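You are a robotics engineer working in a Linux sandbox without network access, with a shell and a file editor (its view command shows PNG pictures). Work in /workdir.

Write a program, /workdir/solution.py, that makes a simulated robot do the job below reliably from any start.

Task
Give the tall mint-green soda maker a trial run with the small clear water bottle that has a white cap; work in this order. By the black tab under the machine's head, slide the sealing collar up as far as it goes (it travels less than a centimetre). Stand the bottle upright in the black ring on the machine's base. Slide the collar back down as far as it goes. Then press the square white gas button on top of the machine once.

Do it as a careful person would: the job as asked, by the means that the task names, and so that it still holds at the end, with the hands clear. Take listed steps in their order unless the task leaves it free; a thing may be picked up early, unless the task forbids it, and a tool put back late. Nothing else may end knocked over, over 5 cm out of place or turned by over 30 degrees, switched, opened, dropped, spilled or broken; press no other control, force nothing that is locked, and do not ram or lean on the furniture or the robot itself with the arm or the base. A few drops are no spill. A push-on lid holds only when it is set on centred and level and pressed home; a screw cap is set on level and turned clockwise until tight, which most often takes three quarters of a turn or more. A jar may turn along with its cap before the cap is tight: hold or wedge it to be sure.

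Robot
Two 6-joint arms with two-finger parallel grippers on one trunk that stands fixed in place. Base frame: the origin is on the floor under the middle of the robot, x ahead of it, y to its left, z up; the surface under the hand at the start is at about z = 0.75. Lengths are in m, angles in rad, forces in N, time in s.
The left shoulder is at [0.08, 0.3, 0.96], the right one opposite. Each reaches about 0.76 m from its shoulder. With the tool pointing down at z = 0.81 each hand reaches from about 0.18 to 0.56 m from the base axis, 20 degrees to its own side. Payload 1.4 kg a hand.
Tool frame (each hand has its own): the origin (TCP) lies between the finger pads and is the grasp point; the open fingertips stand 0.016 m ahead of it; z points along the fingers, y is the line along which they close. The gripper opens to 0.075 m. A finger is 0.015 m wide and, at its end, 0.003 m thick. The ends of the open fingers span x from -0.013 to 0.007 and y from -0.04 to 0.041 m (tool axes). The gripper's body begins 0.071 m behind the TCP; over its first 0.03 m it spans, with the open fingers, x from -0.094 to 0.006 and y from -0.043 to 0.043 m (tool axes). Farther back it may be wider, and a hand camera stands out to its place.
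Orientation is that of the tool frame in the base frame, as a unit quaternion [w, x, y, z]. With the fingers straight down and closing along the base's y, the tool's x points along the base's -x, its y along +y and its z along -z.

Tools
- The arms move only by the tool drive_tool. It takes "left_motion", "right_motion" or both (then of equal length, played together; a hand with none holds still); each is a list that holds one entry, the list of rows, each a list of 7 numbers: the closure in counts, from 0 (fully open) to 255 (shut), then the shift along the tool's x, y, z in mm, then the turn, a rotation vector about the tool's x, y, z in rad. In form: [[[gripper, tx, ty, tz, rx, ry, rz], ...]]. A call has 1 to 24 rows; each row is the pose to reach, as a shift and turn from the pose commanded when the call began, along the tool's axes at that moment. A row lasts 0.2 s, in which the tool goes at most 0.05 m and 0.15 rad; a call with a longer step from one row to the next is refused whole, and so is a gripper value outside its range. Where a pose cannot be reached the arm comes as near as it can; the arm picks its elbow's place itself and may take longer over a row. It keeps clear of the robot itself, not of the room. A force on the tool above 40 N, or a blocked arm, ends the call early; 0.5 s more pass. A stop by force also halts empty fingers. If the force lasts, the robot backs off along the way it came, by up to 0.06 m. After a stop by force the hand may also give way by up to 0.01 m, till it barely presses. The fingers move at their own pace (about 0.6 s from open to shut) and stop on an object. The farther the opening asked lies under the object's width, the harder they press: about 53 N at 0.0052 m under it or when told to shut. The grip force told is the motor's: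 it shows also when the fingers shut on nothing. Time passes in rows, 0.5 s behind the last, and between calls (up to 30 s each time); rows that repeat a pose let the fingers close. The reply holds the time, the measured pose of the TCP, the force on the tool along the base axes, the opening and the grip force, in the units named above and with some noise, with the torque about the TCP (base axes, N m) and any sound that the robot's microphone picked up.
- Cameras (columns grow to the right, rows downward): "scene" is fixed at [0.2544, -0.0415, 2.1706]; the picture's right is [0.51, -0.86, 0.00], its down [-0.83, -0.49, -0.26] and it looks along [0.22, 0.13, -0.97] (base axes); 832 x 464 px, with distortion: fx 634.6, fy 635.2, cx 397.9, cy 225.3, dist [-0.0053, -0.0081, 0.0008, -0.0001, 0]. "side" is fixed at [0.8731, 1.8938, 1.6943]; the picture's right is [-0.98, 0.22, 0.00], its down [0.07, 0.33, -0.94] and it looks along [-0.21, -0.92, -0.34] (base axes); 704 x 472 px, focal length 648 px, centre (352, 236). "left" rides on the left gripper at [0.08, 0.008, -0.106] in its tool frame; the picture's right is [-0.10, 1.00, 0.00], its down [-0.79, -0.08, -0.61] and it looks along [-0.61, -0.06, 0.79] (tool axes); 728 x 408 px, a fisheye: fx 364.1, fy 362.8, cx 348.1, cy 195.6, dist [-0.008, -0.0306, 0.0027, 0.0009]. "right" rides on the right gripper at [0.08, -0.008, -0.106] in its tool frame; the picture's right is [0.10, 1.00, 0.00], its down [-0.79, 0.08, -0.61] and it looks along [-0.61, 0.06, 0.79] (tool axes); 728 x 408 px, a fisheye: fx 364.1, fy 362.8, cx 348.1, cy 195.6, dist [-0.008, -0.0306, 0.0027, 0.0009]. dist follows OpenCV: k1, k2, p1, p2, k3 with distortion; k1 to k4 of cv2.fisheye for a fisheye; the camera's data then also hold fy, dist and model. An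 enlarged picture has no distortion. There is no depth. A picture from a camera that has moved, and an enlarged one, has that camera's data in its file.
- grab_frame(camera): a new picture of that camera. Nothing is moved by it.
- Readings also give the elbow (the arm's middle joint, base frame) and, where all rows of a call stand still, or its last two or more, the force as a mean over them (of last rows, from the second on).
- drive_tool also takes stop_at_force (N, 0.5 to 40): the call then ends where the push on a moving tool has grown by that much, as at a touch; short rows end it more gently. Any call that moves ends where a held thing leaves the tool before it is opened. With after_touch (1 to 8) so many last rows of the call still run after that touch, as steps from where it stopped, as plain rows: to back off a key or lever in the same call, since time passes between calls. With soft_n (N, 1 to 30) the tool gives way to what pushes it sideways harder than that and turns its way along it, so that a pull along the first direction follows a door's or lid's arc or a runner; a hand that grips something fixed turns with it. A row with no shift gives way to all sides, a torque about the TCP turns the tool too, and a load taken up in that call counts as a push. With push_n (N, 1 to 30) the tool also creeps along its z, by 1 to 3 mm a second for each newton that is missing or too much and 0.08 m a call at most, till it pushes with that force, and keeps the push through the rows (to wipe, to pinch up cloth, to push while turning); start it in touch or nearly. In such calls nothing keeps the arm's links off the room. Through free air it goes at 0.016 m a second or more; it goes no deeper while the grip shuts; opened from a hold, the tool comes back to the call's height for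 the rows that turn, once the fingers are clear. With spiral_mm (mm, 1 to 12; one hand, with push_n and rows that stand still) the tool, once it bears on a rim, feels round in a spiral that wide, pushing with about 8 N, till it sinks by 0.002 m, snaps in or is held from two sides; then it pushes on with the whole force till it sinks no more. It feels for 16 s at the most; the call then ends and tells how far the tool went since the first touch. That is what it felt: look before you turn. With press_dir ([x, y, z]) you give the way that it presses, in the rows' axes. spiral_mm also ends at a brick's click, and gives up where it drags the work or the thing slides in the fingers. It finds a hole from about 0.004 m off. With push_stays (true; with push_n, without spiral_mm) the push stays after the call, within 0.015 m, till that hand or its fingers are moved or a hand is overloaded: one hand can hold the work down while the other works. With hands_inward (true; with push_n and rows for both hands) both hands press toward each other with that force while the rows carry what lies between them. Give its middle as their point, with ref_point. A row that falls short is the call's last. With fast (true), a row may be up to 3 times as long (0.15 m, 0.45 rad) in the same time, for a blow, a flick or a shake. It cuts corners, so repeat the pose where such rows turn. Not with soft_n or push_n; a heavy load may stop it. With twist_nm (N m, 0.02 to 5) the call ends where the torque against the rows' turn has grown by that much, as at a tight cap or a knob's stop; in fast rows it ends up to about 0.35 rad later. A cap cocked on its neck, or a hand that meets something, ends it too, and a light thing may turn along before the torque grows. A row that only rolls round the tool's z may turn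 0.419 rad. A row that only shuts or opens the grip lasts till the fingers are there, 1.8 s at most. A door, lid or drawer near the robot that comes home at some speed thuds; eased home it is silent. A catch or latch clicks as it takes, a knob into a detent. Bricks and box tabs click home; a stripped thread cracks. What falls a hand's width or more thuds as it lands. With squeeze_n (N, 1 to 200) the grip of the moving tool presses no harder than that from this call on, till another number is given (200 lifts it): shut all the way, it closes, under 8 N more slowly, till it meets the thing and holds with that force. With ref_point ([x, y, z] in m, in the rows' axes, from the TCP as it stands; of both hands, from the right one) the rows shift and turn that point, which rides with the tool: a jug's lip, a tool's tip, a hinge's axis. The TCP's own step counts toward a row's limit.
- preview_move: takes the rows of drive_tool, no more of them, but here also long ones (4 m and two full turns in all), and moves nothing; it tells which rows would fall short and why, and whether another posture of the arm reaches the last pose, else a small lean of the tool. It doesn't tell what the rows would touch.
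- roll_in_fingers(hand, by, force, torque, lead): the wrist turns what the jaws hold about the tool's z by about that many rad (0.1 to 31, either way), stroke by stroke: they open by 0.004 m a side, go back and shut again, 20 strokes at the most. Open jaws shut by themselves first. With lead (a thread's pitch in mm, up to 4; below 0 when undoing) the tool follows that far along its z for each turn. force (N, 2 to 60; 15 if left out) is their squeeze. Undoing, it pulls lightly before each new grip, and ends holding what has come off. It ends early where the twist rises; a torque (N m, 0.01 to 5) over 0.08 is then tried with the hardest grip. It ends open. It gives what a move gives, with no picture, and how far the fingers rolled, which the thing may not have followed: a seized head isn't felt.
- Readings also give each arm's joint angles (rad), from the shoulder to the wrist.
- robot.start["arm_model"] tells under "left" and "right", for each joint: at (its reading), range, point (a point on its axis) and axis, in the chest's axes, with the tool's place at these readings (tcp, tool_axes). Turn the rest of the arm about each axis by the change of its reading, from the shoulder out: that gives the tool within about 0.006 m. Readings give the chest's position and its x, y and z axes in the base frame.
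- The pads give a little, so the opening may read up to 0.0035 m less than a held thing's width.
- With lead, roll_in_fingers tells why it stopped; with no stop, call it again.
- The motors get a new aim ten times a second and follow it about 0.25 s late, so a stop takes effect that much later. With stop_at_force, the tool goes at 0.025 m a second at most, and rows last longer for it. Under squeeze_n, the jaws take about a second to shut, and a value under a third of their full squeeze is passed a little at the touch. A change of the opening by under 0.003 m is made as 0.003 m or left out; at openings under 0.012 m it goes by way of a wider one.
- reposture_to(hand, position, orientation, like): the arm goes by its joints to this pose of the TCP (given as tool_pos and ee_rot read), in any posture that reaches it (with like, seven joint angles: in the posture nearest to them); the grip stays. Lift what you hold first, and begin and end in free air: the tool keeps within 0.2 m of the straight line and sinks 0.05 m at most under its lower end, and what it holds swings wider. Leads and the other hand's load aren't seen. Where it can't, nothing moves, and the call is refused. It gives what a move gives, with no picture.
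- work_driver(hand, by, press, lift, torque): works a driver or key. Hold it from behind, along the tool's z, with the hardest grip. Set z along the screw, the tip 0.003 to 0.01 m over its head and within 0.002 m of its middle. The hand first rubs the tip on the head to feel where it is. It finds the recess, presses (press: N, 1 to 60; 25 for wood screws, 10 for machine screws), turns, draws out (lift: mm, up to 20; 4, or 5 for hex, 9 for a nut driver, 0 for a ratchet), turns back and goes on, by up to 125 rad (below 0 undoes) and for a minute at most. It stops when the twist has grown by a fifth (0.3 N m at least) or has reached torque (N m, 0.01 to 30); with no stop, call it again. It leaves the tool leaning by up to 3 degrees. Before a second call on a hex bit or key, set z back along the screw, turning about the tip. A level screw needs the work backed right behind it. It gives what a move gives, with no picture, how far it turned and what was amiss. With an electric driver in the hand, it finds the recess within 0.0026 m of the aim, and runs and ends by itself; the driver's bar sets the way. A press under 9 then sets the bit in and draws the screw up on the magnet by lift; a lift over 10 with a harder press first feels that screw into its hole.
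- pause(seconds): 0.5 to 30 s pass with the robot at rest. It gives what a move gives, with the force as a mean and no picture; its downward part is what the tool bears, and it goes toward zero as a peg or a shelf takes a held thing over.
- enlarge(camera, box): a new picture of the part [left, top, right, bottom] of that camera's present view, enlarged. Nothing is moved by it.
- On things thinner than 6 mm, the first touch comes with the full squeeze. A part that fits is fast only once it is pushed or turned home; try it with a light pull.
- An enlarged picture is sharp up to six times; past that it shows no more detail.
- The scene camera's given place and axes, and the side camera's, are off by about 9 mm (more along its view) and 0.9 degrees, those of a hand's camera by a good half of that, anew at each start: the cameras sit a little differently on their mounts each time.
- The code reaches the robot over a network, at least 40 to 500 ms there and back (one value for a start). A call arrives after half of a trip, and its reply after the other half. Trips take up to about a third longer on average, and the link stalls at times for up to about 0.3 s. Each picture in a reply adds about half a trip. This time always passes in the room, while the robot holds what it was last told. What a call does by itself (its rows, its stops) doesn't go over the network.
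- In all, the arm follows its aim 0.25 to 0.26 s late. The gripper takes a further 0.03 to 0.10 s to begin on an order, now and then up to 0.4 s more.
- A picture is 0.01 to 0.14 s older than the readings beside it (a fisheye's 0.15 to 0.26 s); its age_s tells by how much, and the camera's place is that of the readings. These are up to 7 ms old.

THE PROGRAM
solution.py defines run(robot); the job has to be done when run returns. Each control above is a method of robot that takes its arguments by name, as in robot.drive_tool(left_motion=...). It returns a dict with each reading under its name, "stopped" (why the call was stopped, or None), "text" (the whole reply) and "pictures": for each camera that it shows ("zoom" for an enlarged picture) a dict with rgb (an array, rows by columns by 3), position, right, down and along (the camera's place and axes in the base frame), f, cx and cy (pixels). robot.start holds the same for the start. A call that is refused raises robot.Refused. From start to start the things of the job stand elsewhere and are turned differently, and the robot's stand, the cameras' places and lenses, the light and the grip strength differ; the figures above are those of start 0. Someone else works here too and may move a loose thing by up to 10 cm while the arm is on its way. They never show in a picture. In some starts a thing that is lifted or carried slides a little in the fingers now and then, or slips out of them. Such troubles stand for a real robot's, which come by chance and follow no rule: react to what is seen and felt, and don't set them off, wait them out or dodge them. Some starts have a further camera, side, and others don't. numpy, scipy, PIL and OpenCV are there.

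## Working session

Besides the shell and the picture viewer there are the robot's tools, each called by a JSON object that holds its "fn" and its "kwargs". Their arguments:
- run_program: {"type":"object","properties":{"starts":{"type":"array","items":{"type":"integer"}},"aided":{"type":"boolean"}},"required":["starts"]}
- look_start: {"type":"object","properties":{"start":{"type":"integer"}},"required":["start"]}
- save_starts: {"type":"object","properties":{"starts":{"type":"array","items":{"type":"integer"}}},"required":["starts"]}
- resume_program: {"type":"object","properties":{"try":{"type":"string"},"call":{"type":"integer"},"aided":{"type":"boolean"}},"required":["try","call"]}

Start 0 reads:
time_s: 0.0
left_tool_pos: [0.3962, 0.3001, 0.8848]
left_ee_rot: [-0.001, 0.001, 1.0, -0.003]
left_contact_force: [-0.6, -0.7, 0.5]
left_ft_torque: [0.02, -0.01, -0.02]
left_finger_gap: 0.0751
left_gripper_force: 0.1
left_joint angles: [-0.003, 0.466, 0.0, 1.628, 1.049, 1.566, -0.003]
left_elbow: [0.1992, 0.3, 1.1962]
right_tool_pos: [0.3933, -0.3008, 0.8839]
right_ee_rot: [-0.008, 0.0, 1.0, 0.004]
right_contact_force: [-0.3, 0.1, 0.0]
right_ft_torque: [0.01, 0.01, -0.04]
right_finger_gap: 0.0751
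right_gripper_force: 0.0
right_joint angles: [-0.007, 0.469, 0.0, 1.632, 1.056, 1.562, -0.005]
right_elbow: [0.1991, -0.3013, 1.196]
chest position: [-0.0001, -0.0, 0.96]
chest axes: [[1.0, 0.0, 0.0], [0.0, 1.0, 0.0], [0.0, 0.0, 1.0]]
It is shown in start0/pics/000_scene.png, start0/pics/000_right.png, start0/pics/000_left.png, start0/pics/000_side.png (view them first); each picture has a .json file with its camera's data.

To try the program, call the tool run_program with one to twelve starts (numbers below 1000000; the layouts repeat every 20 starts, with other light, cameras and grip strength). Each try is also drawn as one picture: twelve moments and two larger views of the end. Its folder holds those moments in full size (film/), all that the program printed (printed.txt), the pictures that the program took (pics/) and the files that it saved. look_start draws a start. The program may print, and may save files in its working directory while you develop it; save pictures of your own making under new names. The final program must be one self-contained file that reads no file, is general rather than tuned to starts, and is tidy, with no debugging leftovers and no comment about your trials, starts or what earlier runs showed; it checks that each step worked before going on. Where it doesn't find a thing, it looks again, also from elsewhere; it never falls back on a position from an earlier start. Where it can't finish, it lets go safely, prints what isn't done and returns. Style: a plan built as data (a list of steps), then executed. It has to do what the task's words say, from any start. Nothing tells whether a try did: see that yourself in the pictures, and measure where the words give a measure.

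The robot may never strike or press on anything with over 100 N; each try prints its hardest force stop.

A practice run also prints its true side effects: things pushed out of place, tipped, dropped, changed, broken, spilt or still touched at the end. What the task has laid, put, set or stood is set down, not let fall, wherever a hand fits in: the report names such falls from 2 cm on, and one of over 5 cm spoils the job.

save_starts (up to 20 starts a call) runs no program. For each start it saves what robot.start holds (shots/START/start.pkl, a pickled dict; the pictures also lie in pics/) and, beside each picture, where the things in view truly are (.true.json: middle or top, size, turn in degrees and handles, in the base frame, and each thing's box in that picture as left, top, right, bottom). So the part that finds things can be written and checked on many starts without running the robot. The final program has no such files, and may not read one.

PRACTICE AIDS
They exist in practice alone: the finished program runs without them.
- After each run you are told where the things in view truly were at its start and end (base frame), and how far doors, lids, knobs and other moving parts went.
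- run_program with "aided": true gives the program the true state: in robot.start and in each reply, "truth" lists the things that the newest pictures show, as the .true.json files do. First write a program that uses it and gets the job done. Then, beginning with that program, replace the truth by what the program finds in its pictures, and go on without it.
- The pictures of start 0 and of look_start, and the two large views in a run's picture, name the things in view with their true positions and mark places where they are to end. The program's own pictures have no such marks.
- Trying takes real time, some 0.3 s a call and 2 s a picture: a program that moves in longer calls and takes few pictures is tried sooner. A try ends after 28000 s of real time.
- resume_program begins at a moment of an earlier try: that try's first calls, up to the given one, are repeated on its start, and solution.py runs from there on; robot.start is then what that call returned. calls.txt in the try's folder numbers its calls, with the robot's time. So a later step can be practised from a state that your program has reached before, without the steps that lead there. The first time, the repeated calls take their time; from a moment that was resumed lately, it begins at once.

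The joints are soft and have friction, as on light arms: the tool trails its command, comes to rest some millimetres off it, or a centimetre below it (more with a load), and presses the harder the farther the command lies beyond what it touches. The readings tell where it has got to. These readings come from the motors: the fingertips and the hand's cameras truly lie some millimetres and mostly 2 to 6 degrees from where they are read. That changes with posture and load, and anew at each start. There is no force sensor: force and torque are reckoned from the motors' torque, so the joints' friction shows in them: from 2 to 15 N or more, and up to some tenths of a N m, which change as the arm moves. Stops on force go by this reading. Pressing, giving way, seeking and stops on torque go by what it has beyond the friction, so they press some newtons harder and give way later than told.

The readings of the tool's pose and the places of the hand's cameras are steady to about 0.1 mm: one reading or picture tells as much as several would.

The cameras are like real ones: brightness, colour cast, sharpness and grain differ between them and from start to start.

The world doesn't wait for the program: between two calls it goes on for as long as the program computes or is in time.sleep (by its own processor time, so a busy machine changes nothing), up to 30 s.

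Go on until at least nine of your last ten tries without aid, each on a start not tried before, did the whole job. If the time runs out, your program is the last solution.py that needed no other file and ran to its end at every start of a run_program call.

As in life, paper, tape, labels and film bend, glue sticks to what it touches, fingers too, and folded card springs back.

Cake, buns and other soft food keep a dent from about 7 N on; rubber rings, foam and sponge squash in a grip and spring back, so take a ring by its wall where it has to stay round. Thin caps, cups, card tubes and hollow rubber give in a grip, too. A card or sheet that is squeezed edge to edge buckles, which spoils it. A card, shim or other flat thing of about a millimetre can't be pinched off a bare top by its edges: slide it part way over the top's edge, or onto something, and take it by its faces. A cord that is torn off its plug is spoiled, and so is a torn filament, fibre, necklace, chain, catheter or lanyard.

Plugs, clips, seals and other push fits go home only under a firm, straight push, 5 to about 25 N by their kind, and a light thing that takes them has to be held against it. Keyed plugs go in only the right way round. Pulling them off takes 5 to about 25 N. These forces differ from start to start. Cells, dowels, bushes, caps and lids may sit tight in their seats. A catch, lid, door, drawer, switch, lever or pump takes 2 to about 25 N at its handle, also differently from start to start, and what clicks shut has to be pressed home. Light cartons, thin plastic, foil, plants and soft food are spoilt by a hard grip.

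```bash
cd /workdir; ls -laR . | head -50; for f in start0/pics/*.json; do echo $f; cat $f; echo; done; nproc; free -g; python3 -V
```

```text
.:
total 16
drwxr-xr-x  4 agent agent 4096 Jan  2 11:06 .
drwxr-xr-x 22 root  root  4096 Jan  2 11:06 ..
drwxr-xr-x  2 agent agent 4096 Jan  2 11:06 pics
drwxr-xr-x  3 agent agent 4096 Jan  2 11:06 start0

./pics:
total 8
drwxr-xr-x 2 agent agent 4096 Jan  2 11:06 .
drwxr-xr-x 4 agent agent 4096 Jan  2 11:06 ..

./start0:
total 12
drwxr-xr-x 3 agent agent 4096 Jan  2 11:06 .
drwxr-xr-x 4 agent agent 4096 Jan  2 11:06 ..
drwxr-xr-x 2 agent agent 4096 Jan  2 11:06 pics

./start0/pics:
total 1964
drwxr-xr-x 2 agent agent   4096 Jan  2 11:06 .
drwxr-xr-x 3 agent agent   4096 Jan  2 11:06 ..
-rw-r--r-- 1 agent agent    275 Jan  1  1970 000_left.json
-rw-r--r-- 1 agent agent 425135 Jan  1  1970 000_left.png
-rw-r--r-- 1 agent agent    274 Jan  1  1970 000_right.json
-rw-r--r-- 1 agent agent 435213 Jan  1  1970 000_right.png
-rw-r--r-- 1 agent agent    279 Jan  1  1970 000_scene.json
-rw-r--r-- 1 agent agent 582225 Jan  1  1970 000_scene.png
-rw-r--r-- 1 agent agent    197 Jan  1  1970 000_side.json
-rw-r--r-- 1 agent agent 535746 Jan  1  1970 000_side.png
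start0/pics/000_left.json
{"position": [0.3177, 0.3084, 0.9902], "right": [0.0981, 0.9952, -0.0059], "down": [0.7878, -0.0741, 0.6114], "along": [0.608, -0.0647, -0.7913], "f": 364.1, "cx": 348.1, "cy": 195.6, "fy": 362.8, "dist": [-0.008, -0.0306, 0.0027, 0.0009], "model": "fisheye", "age_s": 0.201}
start0/pics/000_right.json
{"position": [0.3166, -0.3092, 0.9911], "right": [-0.0976, 0.9951, 0.0108], "down": [0.7963, 0.0716, 0.6006], "along": [0.597, 0.0672, -0.7994], "f": 364.1, "cx": 348.1, "cy": 195.6, "fy": 362.8, "dist": [-0.008, -0.0306, 0.0027, 0.0009], "model": "fisheye", "age_s": 0.203}
start0/pics/000_scene.json
{"position": [0.2544, -0.0415, 2.1706], "right": [0.5117, -0.8592, 0.0], "down": [-0.8306, -0.4947, -0.2558], "along": [0.2198, 0.1309, -0.9667], "f": 634.6, "cx": 397.9, "cy": 225.3, "fy": 635.2, "dist": [-0.0053, -0.0081, 0.0008, -0.0001, 0], "model": "radial", "age_s": 0.047}
start0/pics/000_side.json
{"position": [0.8731, 1.8938, 1.6943], "right": [-0.9753, 0.221, 0.0], "down": [0.0743, 0.3279, -0.9418], "along": [-0.2081, -0.9185, -0.3362], "f": 648.4, "cx": 352.0, "cy": 236.0, "age_s": 0.094}
2
               total        used        free      shared  buff/cache   available
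Mem:               3           0           3           0           0           3
Swap:              0           0           0
Python 3.13.15
```

View /workdir/start0/pics/000_scene.png

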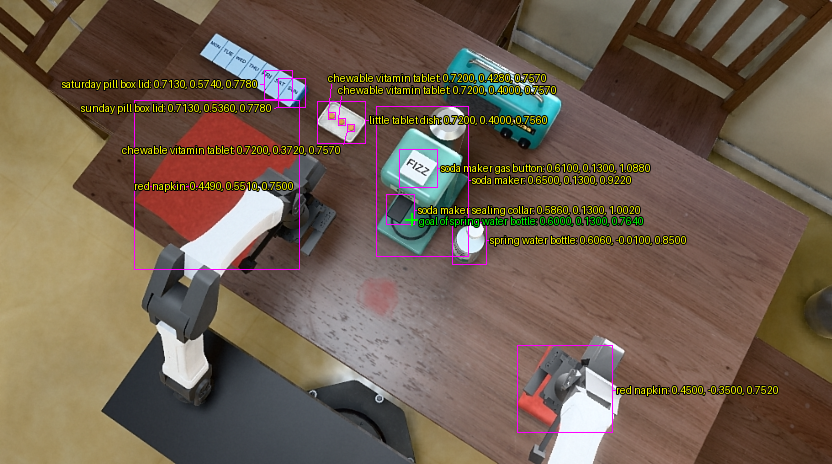

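View /workdir/start0/pics/000_right.png

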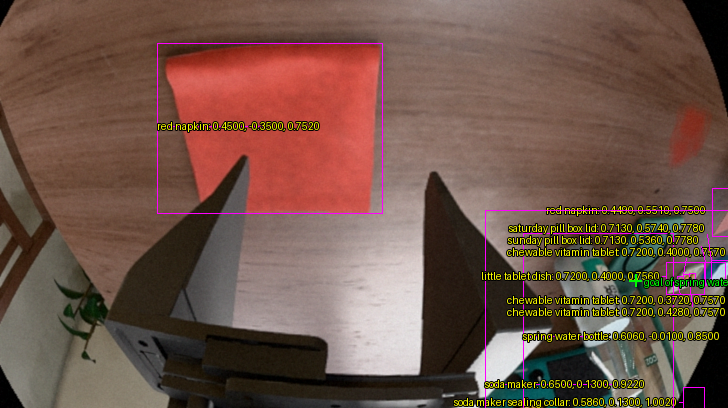

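View /workdir/start0/pics/000_left.png

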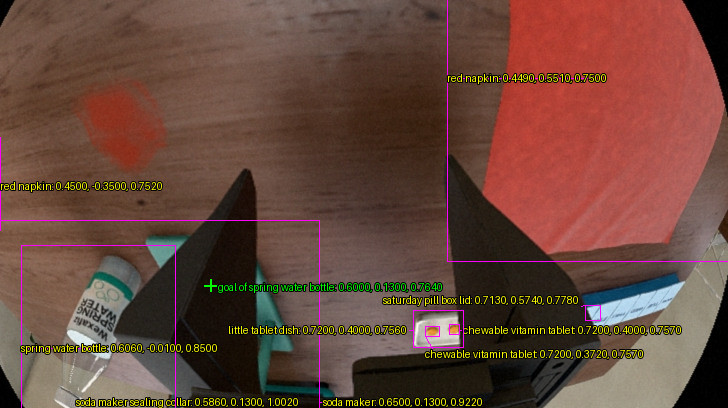

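View /workdir/start0/pics/000_side.png

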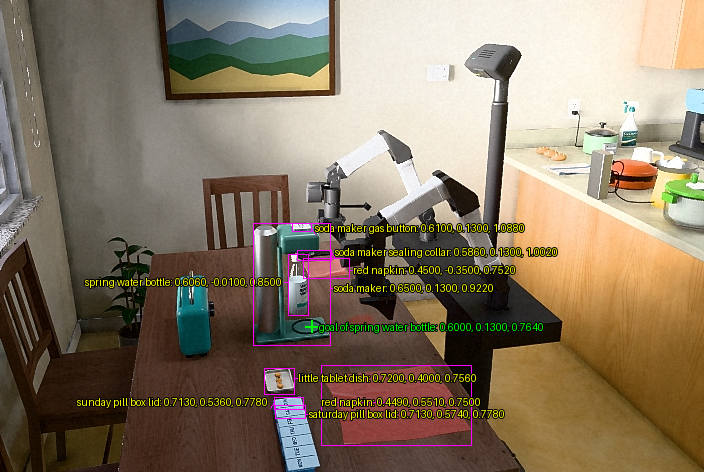

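{"fn": "save_starts", "kwargs": {"starts": [0,1,2,3,4,5,6,7,8,9,10,11,12,13,14,15,16,17,18,19]}}

```text
shots/0: start.pkl, pics/000_scene.true.json, pics/000_right.true.json, pics/000_left.true.json, pics/000_side.true.json
shots/1: start.pkl, pics/000_scene.true.json, pics/000_right.true.json, pics/000_left.true.json, pics/000_side.true.json
shots/2: start.pkl, pics/000_scene.true.json, pics/000_right.true.json, pics/000_left.true.json, pics/000_side.true.json
shots/3: start.pkl, pics/000_scene.true.json, pics/000_right.true.json, pics/000_left.true.json, pics/000_side.true.json
shots/4: start.pkl, pics/000_scene.true.json, pics/000_right.true.json, pics/000_left.true.json, pics/000_side.true.json
shots/5: start.pkl, pics/000_scene.true.json, pics/000_right.true.json, pics/000_left.true.json, pics/000_side.true.json
shots/6: start.pkl, pics/000_scene.true.json, pics/000_right.true.json, pics/000_left.true.json, pics/000_side.true.json
shots/7: start.pkl, pics/000_scene.true.json, pics/000_right.true.json, pics/000_left.true.json, pics/000_side.true.json
shots/8: start.pkl, pics/000_scene.true.json, pics/000_right.true.json, pics/000_left.true.json, pics/000_side.true.json
shots/9: start.pkl, pics/000_scene.true.json, pics/000_right.true.json, pics/000_left.true.json, pics/000_side.true.json
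shots/10: start.pkl, pics/000_scene.true.json, pics/000_right.true.json, pics/000_left.true.json, pics/000_side.true.json
shots/11: start.pkl, pics/000_scene.true.json, pics/000_right.true.json, pics/000_left.true.json, pics/000_side.true.json
shots/12: start.pkl, pics/000_scene.true.json, pics/000_right.true.json, pics/000_left.true.json, pics/000_side.true.json
shots/13: start.pkl, pics/000_scene.true.json, pics/000_right.true.json, pics/000_left.true.json, pics/000_side.true.json
shots/14: start.pkl, pics/000_scene.true.json, pics/000_right.true.json, pics/000_left.true.json, pics/000_side.true.json
shots/15: start.pkl, pics/000_scene.true.json, pics/000_right.true.json, pics/000_left.true.json, pics/000_side.true.json
shots/16: start.pkl, pics/000_scene.true.json, pics/000_right.true.json, pics/000_left.true.json, pics/000_side.true.json
shots/17: start.pkl, pics/000_scene.true.json, pics/000_right.true.json, pics/000_left.true.json, pics/000_side.true.json
shots/18: start.pkl, pics/000_scene.true.json, pics/000_right.true.json, pics/000_left.true.json, pics/000_side.true.json
shots/19: start.pkl, pics/000_scene.true.json, pics/000_right.true.json, pics/000_left.true.json, pics/000_side.true.json
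```

```bash
cd /workdir; ls -R shots/0; cat shots/0/pics/000_scene.true.json; echo; python3 -c "
import pickle
s=pickle.load(open('shots/0/start.pkl','rb'))
for k,v in s.items():
    if k=='pictures':
        for c,p in v.items(): print(c,{a:(b if a!='rgb' else b.shape) for a,b in p.items()})
    else: print(k,':',v)
"; pip list 2>/dev/null
```

```text
shots/0:
pics
start.pkl

shots/0/pics:
000_left.json
000_left.png
000_left.true.json
000_right.json
000_right.png
000_right.true.json
000_scene.json
000_scene.png
000_scene.true.json
000_side.json
000_side.png
000_side.true.json
{"time_s": 0.0, "things": [{"name": "soda maker sealing collar", "centre": [0.586, 0.13, 1.002], "handles": [[0.54, 0.13, 1.002]], "moves": "slides", "axis": [0.0, 0.0, -1.0], "now": 0.0075, "shut_open": [0.0, 0.008], "box": [386, 194, 414, 224]}, {"name": "spring water bottle", "centre": [0.606, -0.01, 0.85], "size": [0.062, 0.062, 0.2], "yaw": -125.0, "tilt": 0, "foot_top_z": [0.75, 0.95], "box": [452, 222, 486, 264]}, {"name": "soda maker stand", "top": [0.6, 0.13, 0.764], "size": [0.083, 0.083], "yaw": -90.0}, {"name": "soda maker gas button", "centre": [0.61, 0.13, 1.088], "moves": "slides", "axis": [0.0, 0.0, -1.0], "now": -0.0, "shut_open": [0.0, 0.004], "box": [399, 149, 437, 187]}, {"name": "red napkin", "centre": [0.45, -0.35, 0.752], "corners": [[0.374, -0.274, 0.751], [0.375, -0.423, 0.751], [0.526, -0.427, 0.751], [0.522, -0.273, 0.754]], "top_z": 0.759, "own_corners": [[0.526, -0.427, 0.751], [0.527, -0.42, 0.752], [0.521, -0.422, 0.753], [0.52, -0.423, 0.754]], "lies_open": 0.26, "box": [517, 345, 612, 432]}, {"name": "red napkin", "centre": [0.449, 0.551, 0.75], "corners": [[0.303, 0.703, 0.751], [0.301, 0.401, 0.751], [0.605, 0.393, 0.751], [0.607, 0.694, 0.755]], "top_z": 0.755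, "own_corners": [[0.605, 0.393, 0.751], [0.607, 0.694, 0.755], [0.303, 0.703, 0.751], [0.301, 0.401, 0.751]], "lies_open": 1.0, "box": [134, 100, 299, 269]}, {"name": "soda maker", "centre": [0.65, 0.13, 0.922], "size": [0.12, 0.22, 0.344], "yaw": -90.0, "tilt": 0, "foot_top_z": [0.75, 1.094], "box": [376, 106, 468, 256]}, {"name": "chewable vitamin tablet", "centre": [0.72, 0.372, 0.757], "size": [0.016, 0.016, 0.007], "yaw": 90.0, "tilt": 0, "foot_top_z": [0.754, 0.761], "box": [347, 124, 354, 131]}, {"name": "chewable vitamin tablet", "centre": [0.72, 0.4, 0.757], "size": [0.016, 0.016, 0.007], "yaw": 90.0, "tilt": 0, "foot_top_z": [0.754, 0.761], "box": [338, 118, 345, 125]}, {"name": "little tablet dish", "centre": [0.72, 0.4, 0.756], "size": [0.1, 0.07, 0.012], "yaw": 90.0, "tilt": 0, "foot_top_z": [0.75, 0.762], "box": [317, 101, 365, 143]}, {"name": "chewable vitamin tablet", "centre": [0.72, 0.428, 0.757], "size": [0.016, 0.016, 0.007], "yaw": 90.0, "tilt": 0, "foot_top_z": [0.754, 0.761], "box": [328, 112, 335, 119]}, {"name": "sunday pill box lid", "centre": [0.713, 0.536, 0.778], "handles": [[0.685, 0.536, 0.778]], "moves": "turns", "axis": [0.0, 1.0, 0.0], "pivot": [0.749, 0.536, 0.779], "now": -0.0, "shut_open": [0.0, 110.0], "box": [278, 78, 305, 107]}, {"name": "saturday pill box lid", "centre": [0.713, 0.574, 0.778], "handles": [[0.685, 0.574, 0.778]], "moves": "turns", "axis": [0.0, 1.0, 0.0], "pivot": [0.749, 0.574, 0.779], "now": -0.0, "shut_open": [0.0, 110.0], "box": [264, 70, 292, 99]}]}
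stopped : None
text : time_s: 0.0
left_tool_pos: [0.3962, 0.3001, 0.8848]
left_ee_rot: [-0.001, 0.001, 1.0, -0.003]
left_contact_force: [-0.6, -0.7, 0.5]
left_ft_torque: [0.02, -0.01, -0.02]
left_finger_gap: 0.0751
left_gripper_force: 0.1
left_joint angles: [-0.003, 0.466, 0.0, 1.628, 1.049, 1.566, -0.003]
left_elbow: [0.1992, 0.3, 1.1962]
right_tool_pos: [0.3933, -0.3008, 0.8839]
right_ee_rot: [-0.008, 0.0, 1.0, 0.004]
right_contact_force: [-0.3, 0.1, 0.0]
right_ft_torque: [0.01, 0.01, -0.04]
right_finger_gap: 0.0751
right_gripper_force: 0.0
right_joint angles: [-0.007, 0.469, 0.0, 1.632, 1.056, 1.562, -0.005]
right_elbow: [0.1991, -0.3013, 1.196]
chest position: [-0.0001, -0.0, 0.96]
chest axes: [[1.0, 0.0, 0.0], [0.0, 1.0, 0.0], [0.0, 0.0, 1.0]]
time_s : 0.0
left_tool_pos : [0.3962, 0.3001, 0.8848]
left_ee_rot : [-0.001, 0.001, 1.0, -0.003]
left_contact_force : [-0.6, -0.7, 0.5]
left_ft_torque : [0.02, -0.01, -0.02]
left_finger_gap : 0.0751
left_gripper_force : 0.1
left_joint angles : [-0.003, 0.466, 0.0, 1.628, 1.049, 1.566, -0.003]
left_elbow : [0.1992, 0.3, 1.1962]
right_tool_pos : [0.3933, -0.3008, 0.8839]
right_ee_rot : [-0.008, 0.0, 1.0, 0.004]
right_contact_force : [-0.3, 0.1, 0.0]
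right_ft_torque : [0.01, 0.01, -0.04]
right_finger_gap : 0.0751
right_gripper_force : 0.0
right_joint angles : [-0.007, 0.469, 0.0, 1.632, 1.056, 1.562, -0.005]
right_elbow : [0.1991, -0.3013, 1.196]
chest position : [-0.0001, -0.0, 0.96]
chest axes : [[1.0, 0.0, 0.0], [0.0, 1.0, 0.0], [0.0, 0.0, 1.0]]
scene {'position': array([ 0.2544, -0.0415,  2.1706]), 'right': array([ 0.5117, -0.8592,  0.    ]), 'down': array([-0.8306, -0.4947, -0.2558]), 'along': array([ 0.2198,  0.1309, -0.9667]), 'f': 634.6, 'cx': 397.9, 'cy': 225.3, 'fy': 635.2, 'dist': array([-0.0053, -0.0081,  0.0008, -0.0001,  0.    ]), 'model': 'radial', 'age_s': 0.047, 'rgb': (464, 832, 3)}
right {'position': array([ 0.3166, -0.3092,  0.9911]), 'right': array([-0.0976,  0.9951,  0.0108]), 'down': array([0.7963, 0.0716, 0.6006]), 'along': array([ 0.597 ,  0.0672, -0.7994]), 'f': 364.1, 'cx': 348.1, 'cy': 195.6, 'fy': 362.8, 'dist': array([-0.008 , -0.0306,  0.0027,  0.0009]), 'model': 'fisheye', 'age_s': 0.203, 'rgb': (408, 728, 3)}
left {'position': array([0.3177, 0.3084, 0.9902]), 'right': array([ 0.0981,  0.9952, -0.0059]), 'down': array([ 0.7878, -0.0741,  0.6114]), 'along': array([ 0.608 , -0.0647, -0.7913]), 'f': 364.1, 'cx': 348.1, 'cy': 195.6, 'fy': 362.8, 'dist': array([-0.008 , -0.0306,  0.0027,  0.0009]), 'model': 'fisheye', 'age_s': 0.201, 'rgb': (408, 728, 3)}
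side {'position': array([0.8731, 1.8938, 1.6943]), 'right': array([-0.9753,  0.221 ,  0.    ]), 'down': array([ 0.0743,  0.3279, -0.9418]), 'along': array([-0.2081, -0.9185, -0.3362]), 'f': 648.4, 'cx': 352.0, 'cy': 236.0, 'age_s': 0.094, 'rgb': (472, 704, 3)}
arm_model : {'left': {'at': [-0.00279, 0.466, 0.0, 1.62892, 1.04807, 1.56469, -0.00401], 'range': [[-2.58309, 3.01942], [-1.53589, 2.05949], [0.0, 0.0], [0.03491, 3.05433], [-1.53589, 1.53589], [0.03491, 3.10669], [-2.05949, 2.05949]], 'point': [[0.06, 0.3, -0.0409], [0.08, 0.3, 0.0], [0.08, 0.3, 0.0], [0.1986, 0.3004, 0.2358], [0.4408, 0.301, 0.1652], [0.4802, 0.3012, 0.0911], [0.4406, 0.3008, 0.0559]], 'axis': [[0.0, 0.0, -1.0], [-0.0028, 1.0, 0.0], [0.0, 0.0, 0.0], [-0.0028, 1.0, 0.0], [-0.0028, 1.0, 0.0], [1.0, 0.0028, -0.0015], [0.0015, 0.006, 1.0]], 'slides': [False, False, False, False, False, False, False], 'tcp': [0.3964, 0.3001, -0.0751], 'tool_axes': [[-1.0, 0.0013, 0.0015], [0.0012, 1.0, -0.006], [-0.0015, -0.006, -1.0]]}, 'right': {'at': [-0.00628, 0.46862, 0.0, 1.63206, 1.0561, 1.56172, -0.00593], 'range': [[-2.58309, 3.01942], [-1.53589, 2.05949], [0.0, 0.0], [0.03491, 3.05433], [-1.53589, 1.53589], [0.03491, 3.10669], [-2.05949, 2.05949]], 'point': [[0.06, -0.3, -0.0409], [0.08, -0.3001, 0.0], [0.08, -0.3001, 0.0], [0.1992, -0.3009, 0.2355], [0.441, -0.3024, 0.1635], [0.4793, -0.3026, 0.0889], [0.4393, -0.3021, 0.0542]], 'axis': [[0.0, 0.0, 1.0], [0.0063, 1.0, 0.0], [0.0, 0.0, 0.0], [0.0063, 1.0, 0.0], [0.0063, 1.0, 0.0], [-0.9999, 0.0063, 0.0153], [-0.0152, 0.0091, -0.9998]], 'slides': [False, False, False, False, False, False, False], 'tcp': [0.3933, -0.3009, -0.0761], 'tool_axes': [[-0.9999, 0.0004, 0.0152], [0.0005, 1.0, 0.0091], [-0.0152, 0.0091, -0.9998]]}}
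```

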